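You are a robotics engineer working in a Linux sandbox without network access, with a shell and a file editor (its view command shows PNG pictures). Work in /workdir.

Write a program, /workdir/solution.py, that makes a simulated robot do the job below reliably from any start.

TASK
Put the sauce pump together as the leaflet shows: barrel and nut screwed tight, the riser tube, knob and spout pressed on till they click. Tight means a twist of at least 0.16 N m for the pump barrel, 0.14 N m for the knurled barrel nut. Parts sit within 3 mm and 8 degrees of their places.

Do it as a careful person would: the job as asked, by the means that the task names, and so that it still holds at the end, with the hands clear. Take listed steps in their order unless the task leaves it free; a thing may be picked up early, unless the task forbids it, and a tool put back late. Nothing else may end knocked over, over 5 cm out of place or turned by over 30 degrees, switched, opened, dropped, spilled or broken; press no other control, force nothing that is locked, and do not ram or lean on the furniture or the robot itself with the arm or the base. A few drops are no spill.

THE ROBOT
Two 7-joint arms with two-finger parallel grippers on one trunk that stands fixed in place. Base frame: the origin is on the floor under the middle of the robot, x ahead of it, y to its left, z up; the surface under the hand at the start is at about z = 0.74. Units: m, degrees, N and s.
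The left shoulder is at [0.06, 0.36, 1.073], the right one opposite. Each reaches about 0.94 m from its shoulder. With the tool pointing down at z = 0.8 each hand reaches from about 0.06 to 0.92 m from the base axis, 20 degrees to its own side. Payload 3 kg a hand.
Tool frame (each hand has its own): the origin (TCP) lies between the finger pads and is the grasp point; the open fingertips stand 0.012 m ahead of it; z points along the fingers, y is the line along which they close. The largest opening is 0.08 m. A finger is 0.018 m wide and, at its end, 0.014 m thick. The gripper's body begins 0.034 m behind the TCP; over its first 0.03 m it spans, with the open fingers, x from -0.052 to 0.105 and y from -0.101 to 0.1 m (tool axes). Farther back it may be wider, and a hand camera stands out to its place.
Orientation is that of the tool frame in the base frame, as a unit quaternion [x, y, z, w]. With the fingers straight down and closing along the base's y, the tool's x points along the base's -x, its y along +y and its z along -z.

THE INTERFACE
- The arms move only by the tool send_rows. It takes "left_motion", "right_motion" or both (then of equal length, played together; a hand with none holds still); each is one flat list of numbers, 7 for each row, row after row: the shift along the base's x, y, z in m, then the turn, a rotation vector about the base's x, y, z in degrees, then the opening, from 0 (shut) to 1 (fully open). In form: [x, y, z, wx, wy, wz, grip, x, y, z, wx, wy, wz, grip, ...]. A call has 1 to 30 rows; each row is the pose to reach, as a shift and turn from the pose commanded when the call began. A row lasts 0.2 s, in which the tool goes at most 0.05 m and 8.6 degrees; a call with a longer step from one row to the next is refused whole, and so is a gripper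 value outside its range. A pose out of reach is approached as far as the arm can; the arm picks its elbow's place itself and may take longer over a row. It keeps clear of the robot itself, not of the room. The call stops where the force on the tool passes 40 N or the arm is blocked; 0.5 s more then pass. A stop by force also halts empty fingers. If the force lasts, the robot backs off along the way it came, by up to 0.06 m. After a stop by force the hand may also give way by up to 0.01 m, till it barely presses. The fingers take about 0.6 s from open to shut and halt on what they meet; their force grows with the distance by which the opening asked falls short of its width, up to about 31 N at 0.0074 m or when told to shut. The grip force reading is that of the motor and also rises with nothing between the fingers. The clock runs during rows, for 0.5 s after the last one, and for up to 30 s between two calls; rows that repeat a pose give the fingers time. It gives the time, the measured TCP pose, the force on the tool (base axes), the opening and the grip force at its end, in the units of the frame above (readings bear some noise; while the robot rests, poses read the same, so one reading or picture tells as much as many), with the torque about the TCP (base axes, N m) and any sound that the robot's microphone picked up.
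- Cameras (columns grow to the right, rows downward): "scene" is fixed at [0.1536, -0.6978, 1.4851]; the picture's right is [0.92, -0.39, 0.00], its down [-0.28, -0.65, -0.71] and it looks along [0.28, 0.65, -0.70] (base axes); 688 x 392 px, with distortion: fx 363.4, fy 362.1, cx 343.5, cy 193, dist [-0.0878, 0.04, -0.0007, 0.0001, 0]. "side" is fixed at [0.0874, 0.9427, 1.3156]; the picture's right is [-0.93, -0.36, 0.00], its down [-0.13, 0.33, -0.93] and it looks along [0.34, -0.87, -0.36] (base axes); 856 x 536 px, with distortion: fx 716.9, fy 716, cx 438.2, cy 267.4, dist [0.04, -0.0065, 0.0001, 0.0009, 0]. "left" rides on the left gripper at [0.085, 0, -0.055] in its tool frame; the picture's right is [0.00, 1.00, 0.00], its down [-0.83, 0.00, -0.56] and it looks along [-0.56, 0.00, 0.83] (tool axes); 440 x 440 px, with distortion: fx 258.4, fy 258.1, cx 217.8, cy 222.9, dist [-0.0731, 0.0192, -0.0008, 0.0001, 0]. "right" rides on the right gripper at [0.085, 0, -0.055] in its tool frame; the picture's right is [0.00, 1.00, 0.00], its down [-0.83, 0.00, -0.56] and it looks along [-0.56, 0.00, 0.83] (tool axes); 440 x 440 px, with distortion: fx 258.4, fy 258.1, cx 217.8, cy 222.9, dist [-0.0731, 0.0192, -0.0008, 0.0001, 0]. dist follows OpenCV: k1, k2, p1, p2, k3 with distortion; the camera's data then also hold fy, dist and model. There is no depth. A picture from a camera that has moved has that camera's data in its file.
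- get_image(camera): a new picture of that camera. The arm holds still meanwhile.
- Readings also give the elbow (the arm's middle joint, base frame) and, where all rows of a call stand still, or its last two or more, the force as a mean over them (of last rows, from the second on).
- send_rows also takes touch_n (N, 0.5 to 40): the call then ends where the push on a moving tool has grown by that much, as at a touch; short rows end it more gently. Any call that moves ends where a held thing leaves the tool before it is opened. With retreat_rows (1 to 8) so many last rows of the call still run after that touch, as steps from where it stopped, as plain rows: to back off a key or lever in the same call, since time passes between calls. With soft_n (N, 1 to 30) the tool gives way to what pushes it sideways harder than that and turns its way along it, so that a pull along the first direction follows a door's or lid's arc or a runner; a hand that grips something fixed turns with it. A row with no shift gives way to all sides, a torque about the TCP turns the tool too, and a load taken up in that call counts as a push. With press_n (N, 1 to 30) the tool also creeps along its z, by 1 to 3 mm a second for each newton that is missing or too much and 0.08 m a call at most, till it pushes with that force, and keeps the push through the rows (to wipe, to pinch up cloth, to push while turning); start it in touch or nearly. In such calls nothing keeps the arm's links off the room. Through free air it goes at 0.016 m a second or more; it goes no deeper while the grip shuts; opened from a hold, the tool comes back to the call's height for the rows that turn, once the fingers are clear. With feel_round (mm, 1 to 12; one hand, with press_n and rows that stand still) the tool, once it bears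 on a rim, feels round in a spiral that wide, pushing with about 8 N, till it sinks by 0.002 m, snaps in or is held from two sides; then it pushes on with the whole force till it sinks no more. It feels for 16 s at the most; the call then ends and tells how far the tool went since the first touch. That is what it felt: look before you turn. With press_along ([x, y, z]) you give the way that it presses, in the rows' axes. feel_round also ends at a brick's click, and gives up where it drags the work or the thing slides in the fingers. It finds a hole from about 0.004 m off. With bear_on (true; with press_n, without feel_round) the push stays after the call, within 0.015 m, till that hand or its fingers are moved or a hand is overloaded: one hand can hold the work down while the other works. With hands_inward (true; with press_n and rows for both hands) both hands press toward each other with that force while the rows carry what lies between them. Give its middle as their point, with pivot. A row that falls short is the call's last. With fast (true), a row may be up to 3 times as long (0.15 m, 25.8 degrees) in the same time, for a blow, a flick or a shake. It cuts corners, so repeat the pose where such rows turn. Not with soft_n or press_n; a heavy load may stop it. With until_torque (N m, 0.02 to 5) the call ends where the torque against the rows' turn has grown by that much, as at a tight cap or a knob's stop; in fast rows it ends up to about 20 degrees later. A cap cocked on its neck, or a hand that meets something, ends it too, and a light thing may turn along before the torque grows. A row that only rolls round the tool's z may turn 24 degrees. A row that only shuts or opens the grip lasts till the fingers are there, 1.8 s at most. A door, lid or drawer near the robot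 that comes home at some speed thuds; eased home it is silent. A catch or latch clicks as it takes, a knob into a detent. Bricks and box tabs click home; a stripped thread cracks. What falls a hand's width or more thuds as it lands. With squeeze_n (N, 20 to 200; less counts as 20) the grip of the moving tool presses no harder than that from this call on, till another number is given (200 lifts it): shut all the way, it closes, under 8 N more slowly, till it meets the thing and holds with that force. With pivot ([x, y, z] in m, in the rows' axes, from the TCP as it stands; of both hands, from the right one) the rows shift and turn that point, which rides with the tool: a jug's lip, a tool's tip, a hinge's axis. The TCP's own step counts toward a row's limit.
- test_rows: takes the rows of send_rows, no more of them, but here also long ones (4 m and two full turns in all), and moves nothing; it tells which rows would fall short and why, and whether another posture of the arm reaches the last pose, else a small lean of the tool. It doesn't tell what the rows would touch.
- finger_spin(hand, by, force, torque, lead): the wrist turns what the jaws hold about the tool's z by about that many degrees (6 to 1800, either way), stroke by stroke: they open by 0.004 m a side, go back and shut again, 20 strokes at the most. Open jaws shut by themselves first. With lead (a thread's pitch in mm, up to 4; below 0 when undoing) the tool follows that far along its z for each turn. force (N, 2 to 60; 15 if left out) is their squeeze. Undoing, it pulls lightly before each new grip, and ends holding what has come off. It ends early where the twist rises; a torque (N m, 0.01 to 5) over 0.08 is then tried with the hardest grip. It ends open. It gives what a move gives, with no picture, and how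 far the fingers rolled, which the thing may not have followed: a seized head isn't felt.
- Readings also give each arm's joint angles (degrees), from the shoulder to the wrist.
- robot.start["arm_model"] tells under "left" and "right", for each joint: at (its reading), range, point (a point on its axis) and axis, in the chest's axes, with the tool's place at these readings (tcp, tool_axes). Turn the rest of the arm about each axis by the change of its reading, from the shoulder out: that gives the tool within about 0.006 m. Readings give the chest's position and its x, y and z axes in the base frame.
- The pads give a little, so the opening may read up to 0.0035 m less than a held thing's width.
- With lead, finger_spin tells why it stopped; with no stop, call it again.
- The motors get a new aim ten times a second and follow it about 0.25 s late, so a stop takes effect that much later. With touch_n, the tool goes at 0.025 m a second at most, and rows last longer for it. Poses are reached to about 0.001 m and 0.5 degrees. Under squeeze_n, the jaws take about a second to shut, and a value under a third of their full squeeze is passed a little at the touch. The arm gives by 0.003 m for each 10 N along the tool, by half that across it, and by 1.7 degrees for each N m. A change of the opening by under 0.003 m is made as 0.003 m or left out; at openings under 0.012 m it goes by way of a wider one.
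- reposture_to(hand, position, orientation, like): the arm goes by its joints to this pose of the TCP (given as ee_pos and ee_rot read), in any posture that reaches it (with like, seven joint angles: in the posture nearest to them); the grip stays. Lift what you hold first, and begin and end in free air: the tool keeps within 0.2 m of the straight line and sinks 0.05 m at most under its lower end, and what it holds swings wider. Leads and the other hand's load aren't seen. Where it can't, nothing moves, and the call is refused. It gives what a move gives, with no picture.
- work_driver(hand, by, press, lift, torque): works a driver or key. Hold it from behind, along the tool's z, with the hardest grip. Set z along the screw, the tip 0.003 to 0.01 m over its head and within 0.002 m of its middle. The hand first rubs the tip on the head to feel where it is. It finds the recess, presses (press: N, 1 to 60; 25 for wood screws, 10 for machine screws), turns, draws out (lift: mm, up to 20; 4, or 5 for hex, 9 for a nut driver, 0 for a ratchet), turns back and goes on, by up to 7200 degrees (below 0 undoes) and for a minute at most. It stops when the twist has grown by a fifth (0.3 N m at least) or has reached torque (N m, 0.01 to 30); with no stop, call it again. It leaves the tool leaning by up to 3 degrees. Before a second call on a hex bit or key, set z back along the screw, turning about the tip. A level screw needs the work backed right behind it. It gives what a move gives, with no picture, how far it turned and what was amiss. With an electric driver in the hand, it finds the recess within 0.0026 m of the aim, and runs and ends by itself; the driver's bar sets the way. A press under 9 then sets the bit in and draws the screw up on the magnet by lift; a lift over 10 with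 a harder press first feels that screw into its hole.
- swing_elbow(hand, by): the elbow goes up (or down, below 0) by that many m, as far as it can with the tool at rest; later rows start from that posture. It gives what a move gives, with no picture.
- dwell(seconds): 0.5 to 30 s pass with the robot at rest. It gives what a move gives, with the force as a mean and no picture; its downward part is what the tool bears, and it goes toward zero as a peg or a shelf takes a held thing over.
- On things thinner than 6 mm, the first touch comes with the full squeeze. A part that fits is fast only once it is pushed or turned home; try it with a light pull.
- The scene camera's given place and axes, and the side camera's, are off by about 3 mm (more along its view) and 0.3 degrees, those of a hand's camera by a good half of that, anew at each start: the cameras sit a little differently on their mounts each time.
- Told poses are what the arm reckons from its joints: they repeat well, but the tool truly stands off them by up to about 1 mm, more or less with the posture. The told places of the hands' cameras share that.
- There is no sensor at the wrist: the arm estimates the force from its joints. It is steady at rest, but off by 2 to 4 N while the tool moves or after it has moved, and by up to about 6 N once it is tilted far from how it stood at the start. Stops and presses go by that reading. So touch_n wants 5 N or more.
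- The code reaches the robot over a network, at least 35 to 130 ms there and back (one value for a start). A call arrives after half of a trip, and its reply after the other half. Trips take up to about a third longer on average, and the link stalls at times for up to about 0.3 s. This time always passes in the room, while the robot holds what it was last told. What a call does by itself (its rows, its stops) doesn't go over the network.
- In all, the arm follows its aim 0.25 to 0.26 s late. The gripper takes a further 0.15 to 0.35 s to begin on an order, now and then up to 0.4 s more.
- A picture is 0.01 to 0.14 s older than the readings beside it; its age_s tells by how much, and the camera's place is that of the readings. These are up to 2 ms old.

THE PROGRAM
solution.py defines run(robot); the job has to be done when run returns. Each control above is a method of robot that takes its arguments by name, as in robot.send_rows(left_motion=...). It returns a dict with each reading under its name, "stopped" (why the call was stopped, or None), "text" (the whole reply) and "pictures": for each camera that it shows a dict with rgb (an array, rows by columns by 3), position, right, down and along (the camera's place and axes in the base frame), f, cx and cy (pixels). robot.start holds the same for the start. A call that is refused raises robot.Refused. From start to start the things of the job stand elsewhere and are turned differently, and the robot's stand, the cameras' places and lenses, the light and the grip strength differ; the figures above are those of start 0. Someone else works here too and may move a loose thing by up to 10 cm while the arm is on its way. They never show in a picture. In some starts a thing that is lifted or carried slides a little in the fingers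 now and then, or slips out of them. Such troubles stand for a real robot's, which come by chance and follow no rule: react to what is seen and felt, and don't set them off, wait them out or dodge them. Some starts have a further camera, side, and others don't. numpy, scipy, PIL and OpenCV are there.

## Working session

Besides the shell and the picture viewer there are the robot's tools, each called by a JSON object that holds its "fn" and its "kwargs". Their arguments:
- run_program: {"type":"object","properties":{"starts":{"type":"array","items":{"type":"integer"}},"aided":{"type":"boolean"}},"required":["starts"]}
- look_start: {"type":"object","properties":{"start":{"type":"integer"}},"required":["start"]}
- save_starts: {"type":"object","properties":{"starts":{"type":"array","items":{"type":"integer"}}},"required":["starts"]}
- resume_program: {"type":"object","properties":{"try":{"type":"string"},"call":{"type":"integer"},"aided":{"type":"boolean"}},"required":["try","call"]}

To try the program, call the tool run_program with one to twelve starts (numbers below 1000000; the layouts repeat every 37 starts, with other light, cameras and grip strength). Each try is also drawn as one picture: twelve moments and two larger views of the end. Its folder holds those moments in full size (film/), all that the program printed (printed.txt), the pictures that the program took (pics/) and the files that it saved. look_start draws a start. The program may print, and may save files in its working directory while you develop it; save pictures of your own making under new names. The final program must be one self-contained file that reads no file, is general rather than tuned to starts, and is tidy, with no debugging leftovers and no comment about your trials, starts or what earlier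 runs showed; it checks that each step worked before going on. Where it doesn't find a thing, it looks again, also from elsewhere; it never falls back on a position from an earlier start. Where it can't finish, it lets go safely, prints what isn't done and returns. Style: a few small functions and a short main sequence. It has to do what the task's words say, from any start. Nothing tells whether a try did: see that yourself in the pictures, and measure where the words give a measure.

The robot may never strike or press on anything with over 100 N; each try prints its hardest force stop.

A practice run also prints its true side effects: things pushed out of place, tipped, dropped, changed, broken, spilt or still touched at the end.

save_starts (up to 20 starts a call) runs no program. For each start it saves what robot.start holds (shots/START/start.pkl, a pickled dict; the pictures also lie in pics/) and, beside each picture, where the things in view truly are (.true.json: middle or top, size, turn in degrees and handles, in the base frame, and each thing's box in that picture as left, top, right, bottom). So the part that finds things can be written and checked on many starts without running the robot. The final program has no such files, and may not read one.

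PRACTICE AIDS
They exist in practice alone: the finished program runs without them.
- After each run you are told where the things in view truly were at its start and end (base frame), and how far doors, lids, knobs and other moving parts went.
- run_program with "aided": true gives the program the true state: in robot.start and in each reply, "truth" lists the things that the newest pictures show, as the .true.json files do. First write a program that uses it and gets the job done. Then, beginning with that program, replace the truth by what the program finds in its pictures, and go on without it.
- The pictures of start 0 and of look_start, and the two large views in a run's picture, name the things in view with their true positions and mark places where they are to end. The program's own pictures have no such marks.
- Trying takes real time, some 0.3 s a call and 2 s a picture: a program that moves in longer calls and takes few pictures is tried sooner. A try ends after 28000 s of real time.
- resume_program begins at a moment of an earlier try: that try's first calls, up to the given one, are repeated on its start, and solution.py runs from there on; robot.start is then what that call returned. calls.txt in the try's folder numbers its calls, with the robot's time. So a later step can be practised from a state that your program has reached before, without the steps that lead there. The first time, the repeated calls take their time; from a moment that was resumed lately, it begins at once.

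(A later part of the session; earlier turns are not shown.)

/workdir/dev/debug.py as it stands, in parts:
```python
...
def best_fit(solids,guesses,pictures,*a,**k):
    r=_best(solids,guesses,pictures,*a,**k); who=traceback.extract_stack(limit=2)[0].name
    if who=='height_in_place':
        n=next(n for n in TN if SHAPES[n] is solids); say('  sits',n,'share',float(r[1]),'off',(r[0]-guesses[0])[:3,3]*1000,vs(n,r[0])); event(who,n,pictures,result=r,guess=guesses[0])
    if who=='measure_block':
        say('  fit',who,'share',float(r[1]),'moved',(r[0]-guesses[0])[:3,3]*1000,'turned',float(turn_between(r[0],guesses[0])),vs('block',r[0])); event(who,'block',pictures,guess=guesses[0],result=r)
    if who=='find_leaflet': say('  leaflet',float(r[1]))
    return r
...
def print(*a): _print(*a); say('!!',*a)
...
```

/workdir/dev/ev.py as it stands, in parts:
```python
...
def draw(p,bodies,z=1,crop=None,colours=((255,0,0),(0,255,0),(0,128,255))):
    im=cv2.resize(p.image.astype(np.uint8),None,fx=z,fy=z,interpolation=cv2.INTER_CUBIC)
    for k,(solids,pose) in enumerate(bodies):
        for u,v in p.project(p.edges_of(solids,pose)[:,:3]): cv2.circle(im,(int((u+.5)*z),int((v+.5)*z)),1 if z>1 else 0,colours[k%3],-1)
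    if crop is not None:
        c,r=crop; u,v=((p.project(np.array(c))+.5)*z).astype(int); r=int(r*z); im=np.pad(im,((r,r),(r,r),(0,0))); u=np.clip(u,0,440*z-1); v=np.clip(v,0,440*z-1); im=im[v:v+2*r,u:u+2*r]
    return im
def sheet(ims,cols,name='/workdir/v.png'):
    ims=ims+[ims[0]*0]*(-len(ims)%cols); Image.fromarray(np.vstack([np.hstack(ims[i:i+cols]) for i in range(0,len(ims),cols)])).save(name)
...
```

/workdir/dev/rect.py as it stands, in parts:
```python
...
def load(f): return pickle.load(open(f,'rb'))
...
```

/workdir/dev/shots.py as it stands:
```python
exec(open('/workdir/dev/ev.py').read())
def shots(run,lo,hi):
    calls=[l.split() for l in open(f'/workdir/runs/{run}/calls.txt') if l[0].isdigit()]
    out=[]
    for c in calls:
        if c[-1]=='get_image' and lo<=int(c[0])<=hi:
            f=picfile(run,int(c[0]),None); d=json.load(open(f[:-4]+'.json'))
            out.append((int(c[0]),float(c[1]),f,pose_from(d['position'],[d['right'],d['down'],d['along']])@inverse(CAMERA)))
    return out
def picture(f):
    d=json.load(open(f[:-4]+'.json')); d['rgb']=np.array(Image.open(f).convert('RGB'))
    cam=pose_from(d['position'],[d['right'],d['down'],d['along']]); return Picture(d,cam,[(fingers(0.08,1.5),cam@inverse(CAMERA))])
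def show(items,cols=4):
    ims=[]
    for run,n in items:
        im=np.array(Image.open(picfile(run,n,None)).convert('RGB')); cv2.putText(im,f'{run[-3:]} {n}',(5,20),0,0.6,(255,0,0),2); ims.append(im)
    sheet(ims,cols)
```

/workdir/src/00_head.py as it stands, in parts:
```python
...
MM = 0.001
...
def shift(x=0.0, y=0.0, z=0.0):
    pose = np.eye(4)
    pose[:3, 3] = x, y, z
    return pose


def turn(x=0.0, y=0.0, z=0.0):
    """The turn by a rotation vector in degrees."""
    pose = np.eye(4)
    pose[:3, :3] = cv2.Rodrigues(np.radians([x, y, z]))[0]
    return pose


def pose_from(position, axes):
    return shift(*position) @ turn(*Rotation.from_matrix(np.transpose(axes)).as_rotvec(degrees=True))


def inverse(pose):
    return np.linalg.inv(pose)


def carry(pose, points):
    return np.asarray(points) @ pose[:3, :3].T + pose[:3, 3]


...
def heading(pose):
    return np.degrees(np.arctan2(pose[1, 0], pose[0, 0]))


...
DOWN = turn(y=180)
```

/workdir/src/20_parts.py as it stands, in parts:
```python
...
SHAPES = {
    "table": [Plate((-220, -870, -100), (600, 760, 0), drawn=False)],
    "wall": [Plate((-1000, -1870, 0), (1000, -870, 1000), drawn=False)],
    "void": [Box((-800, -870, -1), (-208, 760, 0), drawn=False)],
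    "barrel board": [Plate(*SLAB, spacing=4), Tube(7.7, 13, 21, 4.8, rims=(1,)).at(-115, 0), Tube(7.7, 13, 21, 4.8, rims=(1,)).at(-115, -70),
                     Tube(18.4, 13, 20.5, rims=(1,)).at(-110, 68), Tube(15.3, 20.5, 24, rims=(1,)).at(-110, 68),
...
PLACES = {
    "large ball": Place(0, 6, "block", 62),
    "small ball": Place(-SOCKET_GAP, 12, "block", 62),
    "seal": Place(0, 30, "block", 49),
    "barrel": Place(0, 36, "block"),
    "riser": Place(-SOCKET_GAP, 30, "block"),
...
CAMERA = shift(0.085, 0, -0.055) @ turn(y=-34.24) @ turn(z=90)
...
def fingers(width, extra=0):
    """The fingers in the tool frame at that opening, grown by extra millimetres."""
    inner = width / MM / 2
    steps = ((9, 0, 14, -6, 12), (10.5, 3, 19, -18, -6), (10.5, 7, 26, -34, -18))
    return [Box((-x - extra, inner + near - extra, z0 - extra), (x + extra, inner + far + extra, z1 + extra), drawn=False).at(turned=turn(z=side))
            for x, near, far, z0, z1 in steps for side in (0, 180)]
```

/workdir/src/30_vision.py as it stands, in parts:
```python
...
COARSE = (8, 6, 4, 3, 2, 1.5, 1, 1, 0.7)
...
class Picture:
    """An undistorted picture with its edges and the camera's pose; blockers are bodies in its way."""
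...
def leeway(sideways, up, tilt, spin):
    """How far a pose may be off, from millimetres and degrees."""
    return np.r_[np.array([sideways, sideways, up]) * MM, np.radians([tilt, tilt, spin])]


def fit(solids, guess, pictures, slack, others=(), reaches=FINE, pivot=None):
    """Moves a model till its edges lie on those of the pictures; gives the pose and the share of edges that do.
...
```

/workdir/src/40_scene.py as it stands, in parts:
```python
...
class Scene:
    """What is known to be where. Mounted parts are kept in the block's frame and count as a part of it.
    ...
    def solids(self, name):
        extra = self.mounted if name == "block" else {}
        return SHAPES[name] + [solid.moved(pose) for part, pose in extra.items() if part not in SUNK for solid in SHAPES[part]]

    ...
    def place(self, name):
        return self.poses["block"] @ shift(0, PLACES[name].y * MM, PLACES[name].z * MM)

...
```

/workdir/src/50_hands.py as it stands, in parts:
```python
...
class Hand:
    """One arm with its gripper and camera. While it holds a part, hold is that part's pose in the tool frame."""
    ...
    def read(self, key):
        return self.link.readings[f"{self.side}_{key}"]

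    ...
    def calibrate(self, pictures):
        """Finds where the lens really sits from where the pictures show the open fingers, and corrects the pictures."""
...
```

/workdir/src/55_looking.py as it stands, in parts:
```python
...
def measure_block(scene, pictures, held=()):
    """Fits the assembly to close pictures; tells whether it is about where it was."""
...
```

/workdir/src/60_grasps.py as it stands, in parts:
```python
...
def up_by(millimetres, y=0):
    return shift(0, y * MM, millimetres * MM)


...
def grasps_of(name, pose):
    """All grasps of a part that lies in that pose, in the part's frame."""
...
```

View /workdir/v.png

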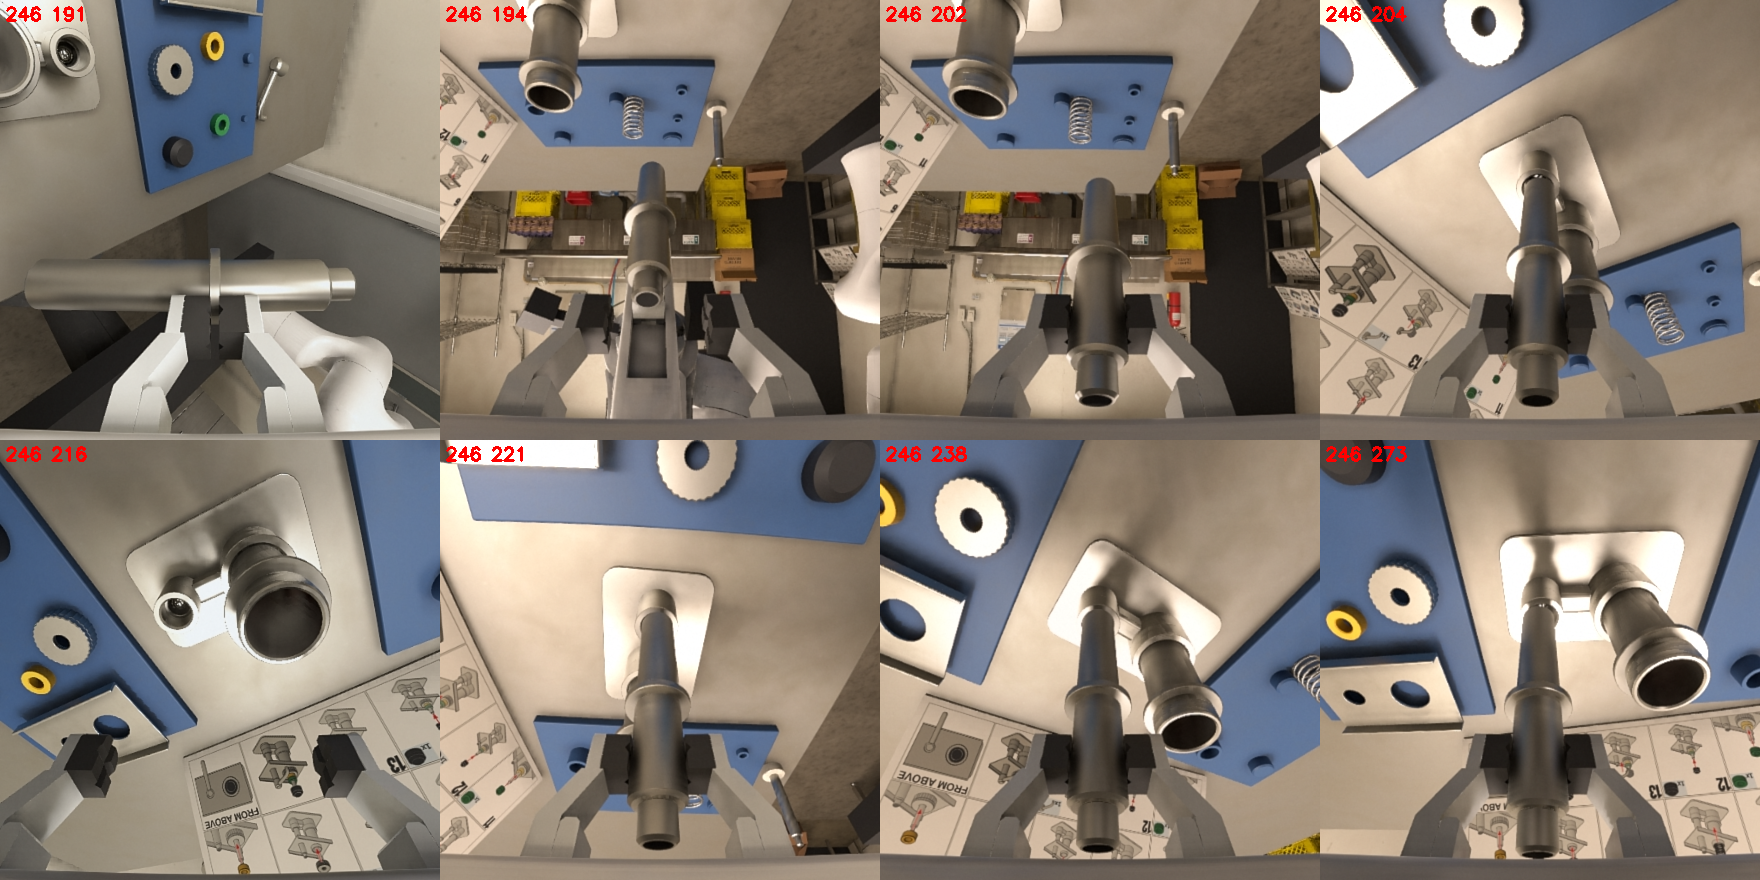

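```bash
cd /workdir; cat dev/ev.py | head -80; cat > /tmp/s.py <<'E'
exec(open('/workdir/dev/shots.py').read())
run='055_start246'
S=shots(run,0,300)
for s in S[:14]: print(s[0],s[2][-12:],s[3][:3,3].round(3))
E
python3 /tmp/s.py; cat runs/055_start246/pics/*39_right.json | head -50
```

```text
import os,glob,pickle,json,sys
os.environ['OMP_NUM_THREADS']='1'; os.environ['OPENBLAS_NUM_THREADS']='1'
from PIL import Image
exec(compile(''.join(open(f).read() for f in sorted(glob.glob('/workdir/src/*.py'))),'src','exec'))
np.set_printoptions(suppress=True,linewidth=200)
TN={'block':'valve block','large ball':'large valve ball','small ball':'small valve ball','seal':'barrel seal','barrel':'pump barrel','riser':'riser tube','lid':'pump lid','spring':'return spring','plunger':'plunger','nut':'knurled barrel nut','knob':'plunger knob','spout':'sauce spout','yellow collar':'portion collar','green collar':'portion collar'}
def events(run): return pickle.load(open(f'/workdir/runs/{run}/events.pkl','rb'))
_files={}
def picfile(run,n,side):
    if run not in _files:
        calls=[l.split() for l in open(f'/workdir/runs/{run}/calls.txt') if l[0].isdigit()]
        ns=[int(c[0]) for c in calls if c[-1]=='get_image']
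        fs=sorted((f for f in glob.glob(f'/workdir/runs/{run}/pics/*.png') if int(os.path.basename(f).split('_')[0])>0),key=lambda f:int(os.path.basename(f).split('_')[0]))
        _files[run]=dict(zip(ns,fs)) if len(ns)==len(fs) else print('mismatch',len(ns),len(fs))
    return _files[run][n]
def pic(run,tag):
    n,side,width,tool,cam=tag; f=picfile(run,n,side); d=json.load(open(f[:-4]+'.json')); d['rgb']=np.array(Image.open(f).convert('RGB'))
    return Picture(d,cam,[(fingers(width,1.5),tool)])
def scene_of(e):
    s=Scene(); s.poses=dict(e['poses']); s.mounted=dict(e['mounted']); return s
def vs(n,P,truth):
    if P is None: return 'none'
    c=carry(P,middle_of(SHAPES[n])); l=[t for t in truth if t['name']==TN[n]]
    if not l: return f'at {c.round(3)}'
    t=min(l,key=lambda t:np.linalg.norm(c-t['centre']))
    return f"err {((c-t['centre'])*1000).round(1)} tilt {angle(P[:3,2],UP):.1f}/{t['tilt']}"
def draw(p,bodies,z=1,crop=None,colours=((255,0,0),(0,255,0),(0,128,255))):
    im=cv2.resize(p.image.astype(np.uint8),None,fx=z,fy=z,interpolation=cv2.INTER_CUBIC)
    for k,(solids,pose) in enumerate(bodies):
        for u,v in p.project(p.edges_of(solids,pose)[:,:3]): cv2.circle(im,(int((u+.5)*z),int((v+.5)*z)),1 if z>1 else 0,colours[k%3],-1)
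    if crop is not None:
        c,r=crop; u,v=((p.project(np.array(c))+.5)*z).astype(int); r=int(r*z); im=np.pad(im,((r,r),(r,r),(0,0))); u=np.clip(u,0,440*z-1); v=np.clip(v,0,440*z-1); im=im[v:v+2*r,u:u+2*r]
    return im
def sheet(ims,cols,name='/workdir/v.png'):
    ims=ims+[ims[0]*0]*(-len(ims)%cols); Image.fromarray(np.vstack([np.hstack(ims[i:i+cols]) for i in range(0,len(ims),cols)])).save(name)
class FakeRobot:
    """kinematics only"""
    Refused=ValueError
    def __init__(s):
        s.start=pickle.load(open('/workdir/shots/0/start.pkl','rb')); s.r=dict(s.start); s.arms={h:Arm(s.start,h) for h in HANDS}
        s.q={h:np.array([s.start[h+'_joint angles']]) for h in HANDS}; s.cmd={h:s.arms[h].tools(s.q[h])[0] for h in HANDS}; s.log=[]; s.t=0
    def reply(s,h,text=''):
        T=s.cmd[h]; s.r.update({h+'_ee_pos':T[:3,3],h+'_ee_rot':Rotation.from_matrix(T[:3,:3]).as_quat(),h+'_joint angles':s.q[h][0],'stopped':None,'text':text}); return dict(s.r)
    def send_rows(s,**a):
        h=[h for h in HANDS if h+'_motion' in a][0]; rows=np.reshape(a[h+'_motion'],(-1,7)); T0=s.cmd[h]; s.t+=0.5+0.2*len(rows)
        for r in rows:
            T=shift(*r[:3])@about(T0[:3,3],turn(*r[3:6]))@T0; s.q[h],c=s.arms[h].solve(T,s.q[h])
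            if c[0]==np.inf: s.log.append(('awkward',h,s.q[h][0].round(),round(apart(s.arms[h].tools(s.q[h])[0],T)*1000)))
        s.cmd[h]=T; s.r[h+'_gripper_width']=max(rows[-1,6]*OPEN,s.held.get(h,0)); return s.reply(h)
    held={}
    def reposture_to(s,hand,position,orientation,like):
        s.q[hand]=np.array([like]).reshape(1,7); s.cmd[hand]=poses_at([position],[Rotation.from_quat(orientation).as_rotvec()])[0]; s.t+=3; s.log.append(('repo',hand)); return s.reply(hand)
def add_room(s):
    s.poses['table']=s.poses['wall']=s.poses['barrel board']
_scene_of=scene_of
def scene_of(e):
    s=_scene_of(e); add_room(s); return s
def cell_of(e):
    c=Cell(FakeRobot()); c.scene.poses.update(e['poses']); c.scene.mounted.update(e['mounted']); add_room(c.scene)
    return c
def att(h,T): return f'{h.side[0]} {T[:3,3].round(2)} lean {rotation_vector(swing(-UP,T[:3,2]))[:2].round()}'
2 002_left.png [0.42  0.199 1.119]
4 04_right.png [ 0.417 -0.3    1.12 ]
7 008_left.png [0.614 0.157 0.989]
9 011_left.png [0.606 0.241 0.989]
11 013_left.png [0.691 0.249 0.989]
13 016_left.png [0.709 0.183 0.989]
16 20_right.png [ 0.608 -0.175  0.99 ]
18 23_right.png [ 0.599 -0.259  0.99 ]
20 25_right.png [ 0.683 -0.27   0.991]
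22 28_right.png [ 0.703 -0.203  0.99 ]
25 032_left.png [0.537 0.214 0.838]
27 035_left.png [0.536 0.214 0.838]
29 038_left.png [0.538 0.214 0.816]
35 045_left.png [0.539 0.214 0.826]
{"position": [0.6212, -0.1278, 0.9667], "right": [-0.8909, 0.4543, -0.0015], "down": [0.3751, 0.7377, 0.5614], "along": [0.2562, 0.4995, -0.8276], "f": 258.4, "cx": 217.8, "cy": 222.9, "fy": 258.1, "dist": [-0.0731, 0.0192, -0.0008, 0.0001, 0], "model": "radial", "age_s": 0.046}{"position": [0.6454, -0.0656, 1.0111], "right": [-0.9744, 0.2249, 0.0026], "down": [0.1877, 0.8063, 0.561], "along": [0.1241, 0.5471, -0.8278], "f": 258.4, "cx": 217.8, "cy": 222.9, "fy": 258.1, "dist": [-0.0731, 0.0192, -0.0008, 0.0001, 0], "model": "radial", "age_s": 0.048}
```

```bash
cd /workdir; cat >> dev/shots.py <<'E'
class Lens:
    """offline calibration of a hand camera from the survey pictures"""
    def __init__(s,run,side):
        S=[x for x in shots(run,0,40) if side in x[2]][:5]; P=[picture(x[2]) for x in S]
        s.pose,s.lens,s.run=S[-1][3],CAMERA[:3,3].copy(),run
        Hand.calibrate(s,P)
    def pic(s,n,width=0.08):
        x=shots(s.run,n,n)[0]; d=json.load(open(x[2][:-4]+'.json')); d['rgb']=np.array(Image.open(x[2]).convert('RGB'))
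        cam=pose_from(carry(x[3],s.lens),[d['right'],d['down'],d['along']]); return Picture(d,cam,[(fingers(width,1.5),x[3])]),x[3]
E
cat > /tmp/s.py <<'E'
exec(open('/workdir/dev/shots.py').read())
run='055_start246'
L=Lens(run,'left'); R=Lens(run,'right'); print((L.lens-CAMERA[:3,3])*1000,(R.lens-CAMERA[:3,3])*1000)
s=Scene(); s.poses['block']=shift(0.666,0.017,0.74)@turn(z=-1); 
for n in ('large ball','small ball','seal','barrel'): s.mounted[n]=shift(0,PLACES[n].y*MM,PLACES[n].z*MM)
def sock(): return s.place('riser')[:3,3].round(4), round(heading(s.poses['block']),1)
ims=[]
for ns in ((216,218),(232,234),(251,253),(268,270)):
    print(ns,measure_block(s,[L.pic(n)[0] for n in ns]),sock())
for n in (202,204,221,238,256,273):
    p,T=R.pic(n,0.021)
    best=[]
    for tilt in range(-8,9,2):
        g=T@turn(y=tilt)@inverse(up_by(112)@DOWN)
        f,sh=fit(SHAPES['riser'],g,[p],leeway(1.5, 1.5, 1, 4) * (1, 0.1, 1, 0.1, 1, 1),reaches=COARSE[2:],pivot=up_by(112))
        h=inverse(T)@f; best.append((sh,f)); print(n,tilt,round(sh,2),'foot in tool',(h[:3,3]*1000).round(1),'axis',h[:3,2].round(3),'foot',f[:3,3].round(4))
    f=max(best,key=lambda b:b[0])[1]
    if n>202: print('   block by right',measure_block(s,[p],[(SHAPES['riser'],f)]),sock())
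    ims.append(draw(p,[(SHAPES['riser'],f),(s.solids('block'),s.poses['block'])],3,(f[:3,3]+(0,0,0.03),100)))
sheet(ims,3)
E
python3 /tmp/s.py
```

```text
[-1.52322866  1.32320702  1.71935105] [ 2.69086136  0.11418948 -2.4851603 ]
(216, 218) True (array([ 0.6633, -0.0499,  0.7689]), np.float64(-2.1))
(232, 234) True (array([ 0.6634, -0.0502,  0.7685]), np.float64(-2.1))
(251, 253) True (array([ 0.6633, -0.0501,  0.7683]), np.float64(-2.2))
(268, 270) True (array([ 0.6635, -0.0501,  0.7681]), np.float64(-2.1))
202 -8 0.27 foot in tool [-12.7  -0.4 111. ] axis [ 0.11   0.003 -0.994] foot [0.5771 0.0458 0.9336]
202 -6 0.33 foot in tool [ -8.4  -0.1 112.1] axis [ 0.069  0.    -0.998] foot [0.5769 0.0436 0.9297]
202 -4 0.38 foot in tool [ -4.9   0.3 112.7] axis [ 0.038 -0.002 -0.999] foot [0.5765 0.0415 0.9268]
202 -2 0.41 foot in tool [ -3.1   0.5 113.1] axis [ 0.019 -0.004 -1.   ] foot [0.5763 0.0406 0.9252]
202 0 0.36 foot in tool [ -1.1   0.4 113.4] axis [-0.003 -0.002 -1.   ] foot [0.5764 0.0394 0.9235]
202 2 0.39 foot in tool [  0.6   0.5 112.7] axis [-0.022 -0.003 -1.   ] foot [0.5762 0.0377 0.9228]
202 4 0.36 foot in tool [  2.7   0.6 113.1] axis [-0.05  -0.004 -0.999] foot [0.5762 0.0365 0.921 ]
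202 6 0.24 foot in tool [ 10.1   0.2 112.6] axis [-0.103 -0.001 -0.995] foot [0.5765 0.031  0.9161]
202 8 0.23 foot in tool [ 12.9   0.1 112.4] axis [-0.126 -0.    -0.992] foot [0.5767 0.0289 0.9142]
204 -8 0.31 foot in tool [-12.7  -0.2 111.6] axis [ 0.11   0.002 -0.994] foot [ 0.6659 -0.0412  0.7999]
204 -6 0.46 foot in tool [ -5.5   0.6 111.9] axis [ 0.051 -0.005 -0.999] foot [ 0.6619 -0.0472  0.7997]
204 -4 0.52 foot in tool [ -4.3   0.7 112.7] axis [ 0.032 -0.005 -0.999] foot [ 0.6613 -0.0483  0.7988]
204 -2 0.52 foot in tool [ -3.6   0.6 113. ] axis [ 0.023 -0.004 -1.   ] foot [ 0.6611 -0.049   0.7985]
204 0 0.51 foot in tool [ -2.7   0.5 113.4] axis [ 0.011 -0.003 -1.   ] foot [ 0.6607 -0.0498  0.7982]
204 2 0.48 foot in tool [  1.9   0.5 112.9] axis [-0.039 -0.003 -0.999] foot [ 0.6586 -0.0539  0.7987]
204 4 0.48 foot in tool [  2.9   0.4 113.1] axis [-0.052 -0.003 -0.999] foot [ 0.6582 -0.0548  0.7985]
204 6 0.4 foot in tool [  5.    0.3 113.6] axis [-0.079 -0.001 -0.997] foot [ 0.6574 -0.0568  0.798 ]
204 8 0.28 foot in tool [ 10.4  -0.1 113. ] axis [-0.113  0.001 -0.994] foot [ 0.6553 -0.0617  0.7986]
   block by right True (array([ 0.6616, -0.0491,  0.7681]), np.float64(-2.1))
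221 -8 0.26 foot in tool [-11.2   0.7 110.4] axis [ 0.111 -0.006 -0.994] foot [ 0.6593 -0.0406  0.8021]
221 -6 0.35 foot in tool [ -5.    0.3 111.1] axis [ 0.057 -0.002 -0.998] foot [ 0.66   -0.0468  0.8014]
221 -4 0.43 foot in tool [ -1.   -0.2 111.7] axis [ 0.008  0.001 -1.   ] foot [ 0.6607 -0.0509  0.8008]
221 -2 0.48 foot in tool [  0.3  -0.2 111.9] axis [-0.008  0.002 -1.   ] foot [ 0.6608 -0.0522  0.8006]
221 0 0.5 foot in tool [  1.1  -0.2 112.2] axis [-0.018  0.001 -1.   ] foot [ 0.6608 -0.0529  0.8004]
221 2 0.51 foot in tool [  2.2  -0.2 112.4] axis [-0.032  0.002 -0.999] foot [ 0.6609 -0.0541  0.8001]
221 4 0.5 foot in tool [  4.4  -0.2 112.8] axis [-0.059  0.002 -0.998] foot [ 0.6611 -0.0563  0.7998]
221 6 0.4 foot in tool [  8.1  -0.2 112.2] axis [-0.089  0.001 -0.996] foot [ 0.6613 -0.0599  0.8004]
221 8 0.3 foot in tool [ 12.7  -0.1 111.4] axis [-0.126  0.001 -0.992] foot [ 0.6614 -0.0645  0.8012]
   block by right True (array([ 0.6618, -0.0489,  0.7681]), np.float64(-1.8))
238 -8 0.24 foot in tool [ -8.9  -0.2 110.2] axis [ 0.105  0.001 -0.994] foot [ 0.6692 -0.0453  0.802 ]
238 -6 0.29 foot in tool [ -5.1  -0.3 111.1] axis [ 0.059  0.002 -0.998] foot [ 0.666  -0.0473  0.801 ]
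238 -4 0.35 foot in tool [ -2.9  -0.2 111.5] axis [ 0.031  0.001 -1.   ] foot [ 0.664  -0.0483  0.8005]
238 -2 0.43 foot in tool [  0.5  -0.2 111.6] axis [-0.007  0.001 -1.   ] foot [ 0.6611 -0.0499  0.8004]
238 0 0.54 foot in tool [  3.2  -0.1 111.3] axis [-0.037  0.001 -0.999] foot [ 0.6587 -0.0513  0.8007]
238 2 0.55 foot in tool [  4.4  -0.1 111.8] axis [-0.054  0.001 -0.999] foot [ 0.6577 -0.0518  0.8001]
238 4 0.54 foot in tool [  6.1  -0.1 112.1] axis [-0.075  0.    -0.997] foot [ 0.6562 -0.0527  0.7998]
238 6 0.52 foot in tool [  7.5  -0.1 112.2] axis [-0.086  0.    -0.996] foot [ 0.655  -0.0533  0.7997]
238 8 0.44 foot in tool [ 11.   -0.1 111.9] axis [-0.109  0.    -0.994] foot [ 0.6519 -0.0551  0.7999]
   block by right True (array([ 0.6624, -0.0487,  0.7686]), np.float64(-1.8))
256 -8 0.21 foot in tool [-13.5  -0.3 110.2] axis [ 0.128  0.002 -0.992] foot [ 0.6503 -0.0323  0.8019]
256 -6 0.2 foot in tool [-11.   -0.2 110.9] axis [ 0.099  0.001 -0.995] foot [ 0.6513 -0.0346  0.8011]
256 -4 0.37 foot in tool [ -3.3   0.5 110.9] axis [ 0.038 -0.003 -0.999] foot [ 0.6541 -0.0418  0.8008]
256 -2 0.42 foot in tool [ -0.8   0.4 111.1] axis [ 0.009 -0.003 -1.   ] foot [ 0.6552 -0.044   0.8005]
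256 0 0.44 foot in tool [  0.8   0.4 111.5] axis [-0.012 -0.002 -1.   ] foot [ 0.6559 -0.0454  0.8001]
256 2 0.43 foot in tool [  2.2   0.3 111.7] axis [-0.03  -0.001 -1.   ] foot [ 0.6566 -0.0466  0.7997]
256 4 0.46 foot in tool [ 11.4  -0.5 110.3] axis [-0.093  0.003 -0.996] foot [ 0.6614 -0.0546  0.8007]
256 6 0.46 foot in tool [ 11.8  -0.4 110.4] axis [-0.111  0.002 -0.994] foot [ 0.6615 -0.055   0.8006]
256 8 0.42 foot in tool [ 15.9  -0.3 110.4] axis [-0.148  0.002 -0.989] foot [ 0.6632 -0.0586  0.8004]
   block by right True (array([ 0.6614, -0.0485,  0.7689]), np.float64(-1.9))
273 -8 0.17 foot in tool [-12.5   0.2 111.4] axis [ 0.125 -0.001 -0.992] foot [ 0.6799 -0.0533  0.7996]
273 -6 0.19 foot in tool [ -7.1   0.1 110.6] axis [ 0.075 -0.001 -0.997] foot [ 0.6744 -0.053   0.8   ]
273 -4 0.25 foot in tool [ -3.9  -0.2 110.7] axis [ 0.041  0.002 -0.999] foot [ 0.6713 -0.0531  0.7997]
273 -2 0.3 foot in tool [ -0.8  -0.2 111.1] axis [ 0.004  0.002 -1.   ] foot [ 0.6681 -0.0528  0.7991]
273 0 0.35 foot in tool [  2.2  -0.1 111.3] axis [-0.028  0.001 -1.   ] foot [ 0.6653 -0.0525  0.7987]
273 2 0.43 foot in tool [  7.    0.1 110.8] axis [-0.056 -0.    -0.998] foot [ 0.6604 -0.052   0.7989]
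273 4 0.45 foot in tool [  9.5   0.1 111. ] axis [-0.085 -0.001 -0.996] foot [ 0.658  -0.0518  0.7985]
273 6 0.45 foot in tool [ 10.1   0.2 111. ] axis [-0.094 -0.001 -0.996] foot [ 0.6573 -0.0517  0.7985]
273 8 0.38 foot in tool [ 15.3   0.1 110.3] axis [-0.149 -0.001 -0.989] foot [ 0.6521 -0.0514  0.7989]
   block by right True (array([ 0.6625, -0.0492,  0.7693]), np.float64(-1.6))
```

View /workdir/v.png

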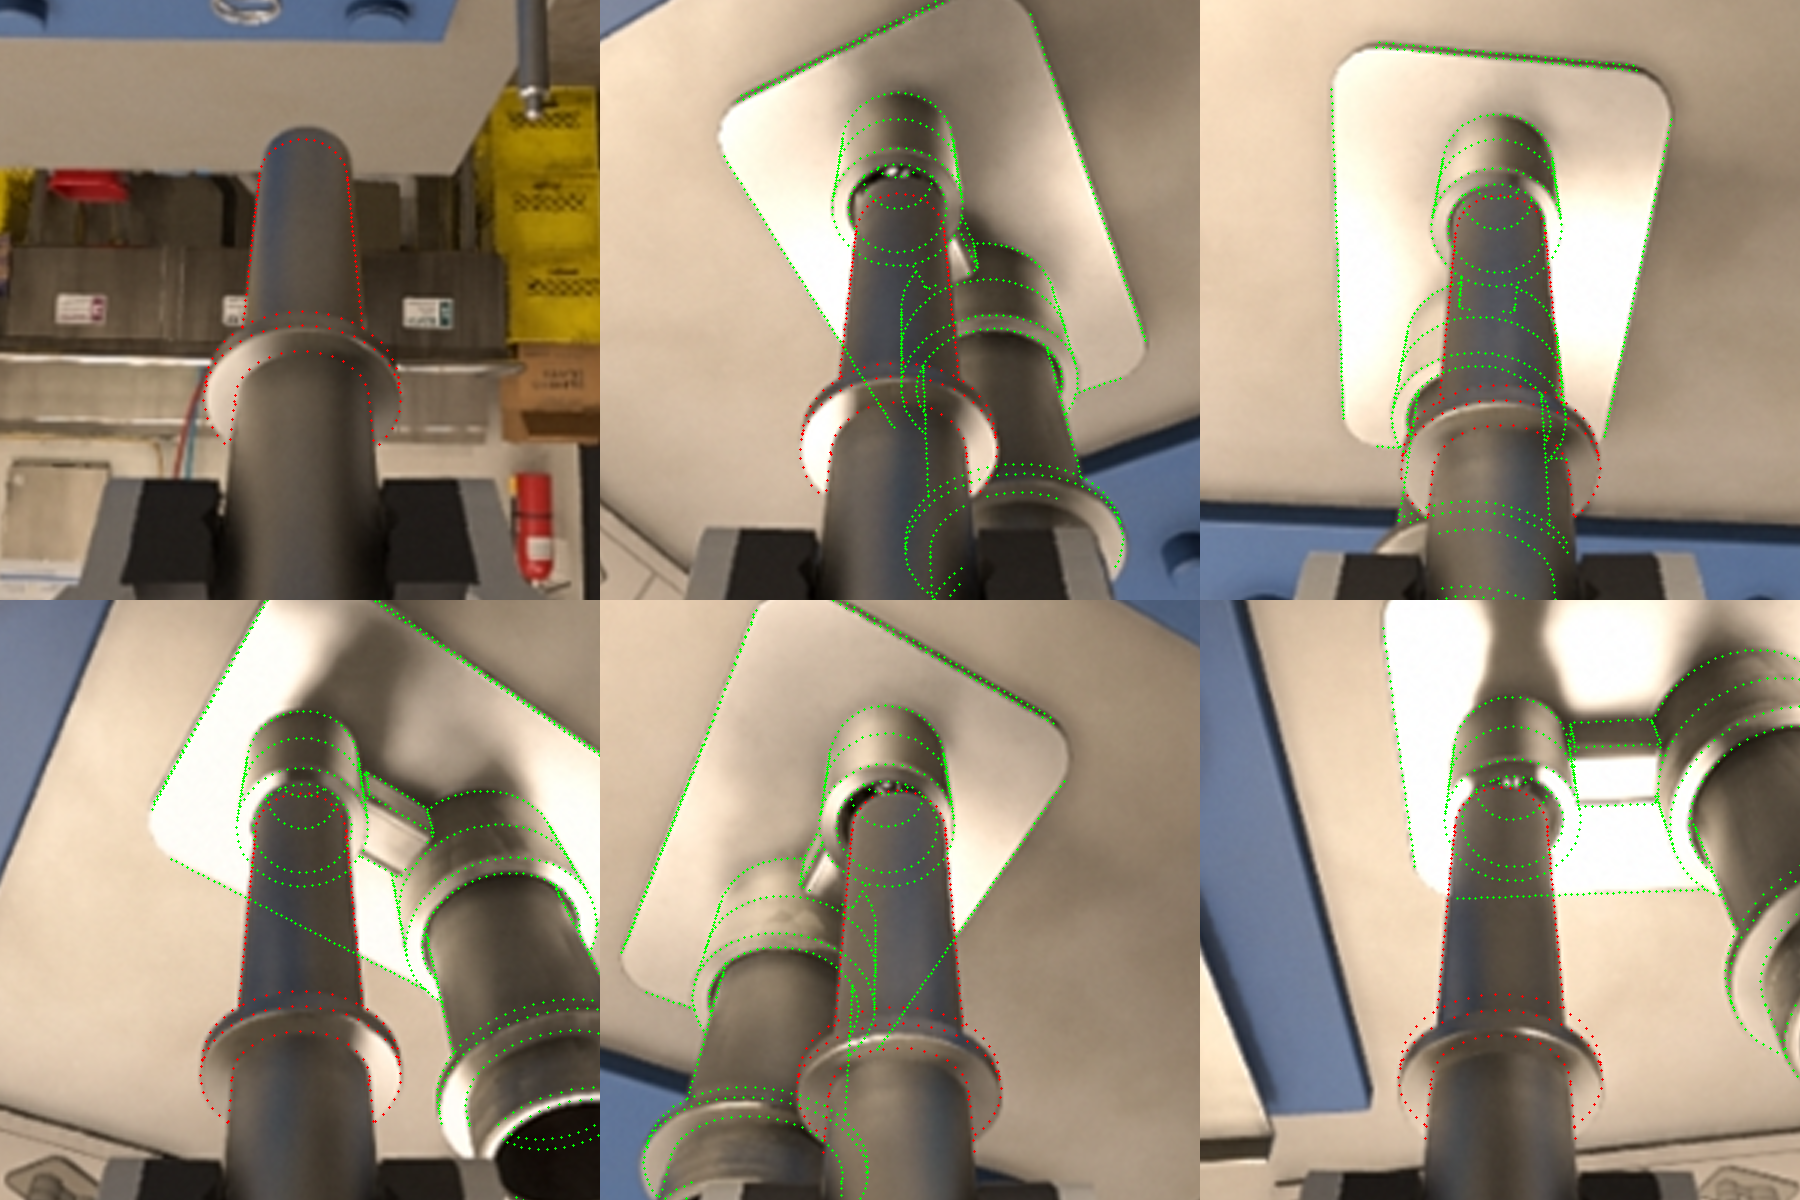

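```bash
cd /workdir; cat > /tmp/s.py <<'E'
exec(open('/workdir/dev/shots.py').read())
run='055_start246'
R=Lens(run,'right')
ims=[]
for n in (202,204,221,238,256,273):
    p,T=R.pic(n,0.021)
    best=[]
    for tilt,x,z in itertools.product(range(-9,10,3),(-4,-2,0,2,4),(-4,0,4)):
        g=T@shift(x*MM,0,z*MM)@turn(y=tilt)@inverse(up_by(112)@DOWN)
        f,sh=fit(SHAPES['riser'],g,[p],leeway(1.5, 1.5, 2, 4) * (1, 0.1, 1, 0.1, 1, 1),reaches=COARSE[3:],pivot=up_by(112))
        best.append((sh,f))
    best.sort(key=lambda b:-b[0])
    for sh,f in best[:4]:
        h=inverse(T)@f; print(n,round(sh,2),'grip',(carry(h,(0,0,0.112))*1000).round(1),'foot in tool',(h[:3,3]*1000).round(1),'tilt',np.degrees(-h[0,2]).round(1),'foot',f[:3,3].round(4))
    f=best[0][1]
    ims.append(draw(p,[(SHAPES['riser'],f)],2,(f[:3,3]+(0,0,0.09),130)))
sheet(ims,3)
E
python3 /tmp/s.py
```

```text
202 0.47 grip [-1.6  0.1  0.5] foot in tool [  0.6   1.  112.5] tilt 1.1 foot [0.5757 0.0376 0.9229]
202 0.46 grip [-2.   0.1  0.7] foot in tool [  0.6   1.  112.7] tilt 1.3 foot [0.5758 0.0377 0.9228]
202 0.45 grip [-1.9  0.1  0.5] foot in tool [  0.9   1.  112.5] tilt 1.4 foot [0.5758 0.0374 0.9228]
202 0.43 grip [-3.5  0.1  3.1] foot in tool [ -0.6   0.9 115. ] tilt 1.5 foot [0.576  0.0402 0.922 ]
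204 0.55 grip [-0.9  0.   1. ] foot in tool [ -3.9   0.8 112.9] tilt -1.5 foot [ 0.661  -0.0486  0.7986]
204 0.55 grip [-1.1  0.   1.1] foot in tool [ -3.4   0.8 113.1] tilt -1.2 foot [ 0.6608 -0.0491  0.7985]
204 0.55 grip [-0.8  0.   1. ] foot in tool [ -3.5   0.8 112.9] tilt -1.3 foot [ 0.6608 -0.049   0.7986]
204 0.54 grip [-1.5  0.1  1.4] foot in tool [ -2.4   0.8 113.4] tilt -0.4 foot [ 0.6603 -0.05    0.7982]
221 0.54 grip [-1.9 -0.  -0.1] foot in tool [  5.7  -0.4 111.6] tilt 3.9 foot [ 0.6613 -0.0575  0.8009]
221 0.51 grip [-1.4  0.   0.5] foot in tool [  1.8  -0.3 112.4] tilt 1.6 foot [ 0.661  -0.0536  0.8001]
221 0.51 grip [-1.   0.   0.2] foot in tool [  1.2  -0.3 112.2] tilt 1.1 foot [ 0.661  -0.053   0.8003]
221 0.51 grip [-1.1  0.   0.3] foot in tool [  1.6  -0.3 112.3] tilt 1.4 foot [ 0.661  -0.0534  0.8002]
238 0.58 grip [-2.5 -0.  -0.7] foot in tool [  8.2  -0.1 110.8] tilt 5.5 foot [ 0.6544 -0.0537  0.801 ]
238 0.58 grip [-2.6 -0.  -0.6] foot in tool [  8.4  -0.1 110.8] tilt 5.6 foot [ 0.6542 -0.0538  0.801 ]
238 0.56 grip [-2.7 -0.  -0. ] foot in tool [  7.9  -0.1 111.5] tilt 5.4 foot [ 0.6547 -0.0535  0.8004]
238 0.55 grip [-1.9 -0.  -0. ] foot in tool [  4.3  -0.2 111.8] tilt 3.2 foot [ 0.6578 -0.0518  0.8001]
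256 0.58 grip [-1.  -0.  -2.7] foot in tool [ 12.1  -0.5 108.6] tilt 6.7 foot [ 0.6618 -0.0552  0.8024]
256 0.57 grip [-2.7 -0.1 -1.2] foot in tool [ 12.5  -0.5 109.8] tilt 7.8 foot [ 0.662  -0.0555  0.8012]
256 0.56 grip [-0.7 -0.  -2.9] foot in tool [ 11.3  -0.6 108.5] tilt 6.1 foot [ 0.6615 -0.0545  0.8025]
256 0.55 grip [-2.9 -0.1 -0.1] foot in tool [ 10.9  -0.5 111.1] tilt 7.0 foot [ 0.6612 -0.054   0.7999]
273 0.54 grip [-4.  -0.1 -0.1] foot in tool [ 10.2   0.3 111. ] tilt 7.3 foot [ 0.6573 -0.0516  0.7985]
273 0.54 grip [-3.8 -0.1 -0.1] foot in tool [  9.9   0.2 111. ] tilt 7.0 foot [ 0.6576 -0.0516  0.7985]
273 0.54 grip [-3.7 -0.1 -0.2] foot in tool [  9.5   0.3 111. ] tilt 6.7 foot [ 0.658  -0.0517  0.7985]
273 0.52 grip [-1.1 -0.  -3.1] foot in tool [  9.3   0.2 108.4] tilt 5.3 foot [ 0.658  -0.0517  0.8012]
```

View /workdir/v.png

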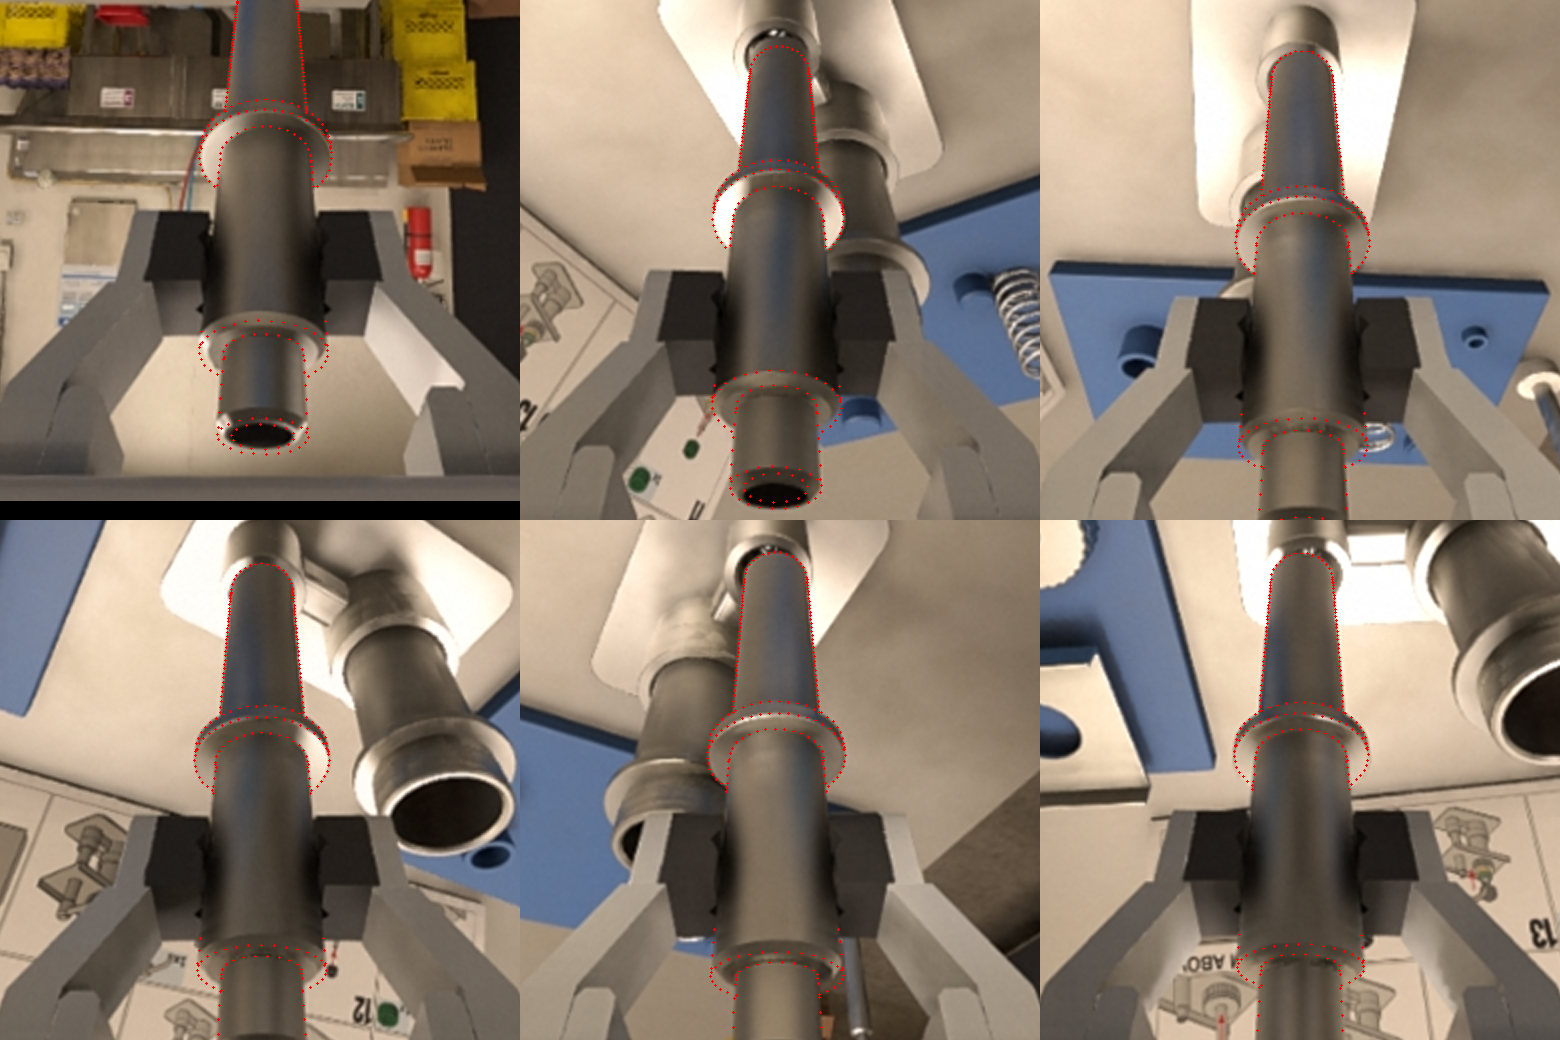

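```bash
cd /workdir; cat > /tmp/s.py <<'E'
exec(open('/workdir/dev/shots.py').read())
run='055_start246'
L=Lens(run,'left'); R=Lens(run,'right')
p,T=L.pic(191,0.003)
gs=[g for g in grasps_of('riser',np.eye(4)) if g.width<0.005][:8]
f,sh=best_fit(SHAPES['riser'],[T@inverse(g.pose) for g in gs],[p],leeway(3,3,3,3),reaches=COARSE)
print(sh)
im=draw(p,[(SHAPES['riser'],f)],4)[900:1350,:1600]
p2,T2=R.pic(202,0.021)
g=T2@shift(-1.6*MM,0,0.5*MM)@turn(y=1.1)@inverse(up_by(112)@DOWN)
f2,sh=fit(SHAPES['riser'],g,[p2],leeway(1.5, 1.5, 2, 4) * (1, 0.1, 1, 0.1, 1, 1),pivot=up_by(112)); print(sh,(inverse(T2)@f2)[:3,3])
im2=draw(p2,[(SHAPES['riser'],f2)],6)[1000:2500,1050:1650]; raw=draw(p2,[],6)[1000:2500,1050:1650]
im2=np.rot90(im2); raw=np.rot90(raw)
Image.fromarray(np.vstack([im[:,:1500],im2,raw])).save('v.png')
E
python3 /tmp/s.py
```

```text
0.5216888955245533
0.45348504047968086 [0.00063692 0.00097236 0.11262356]
```

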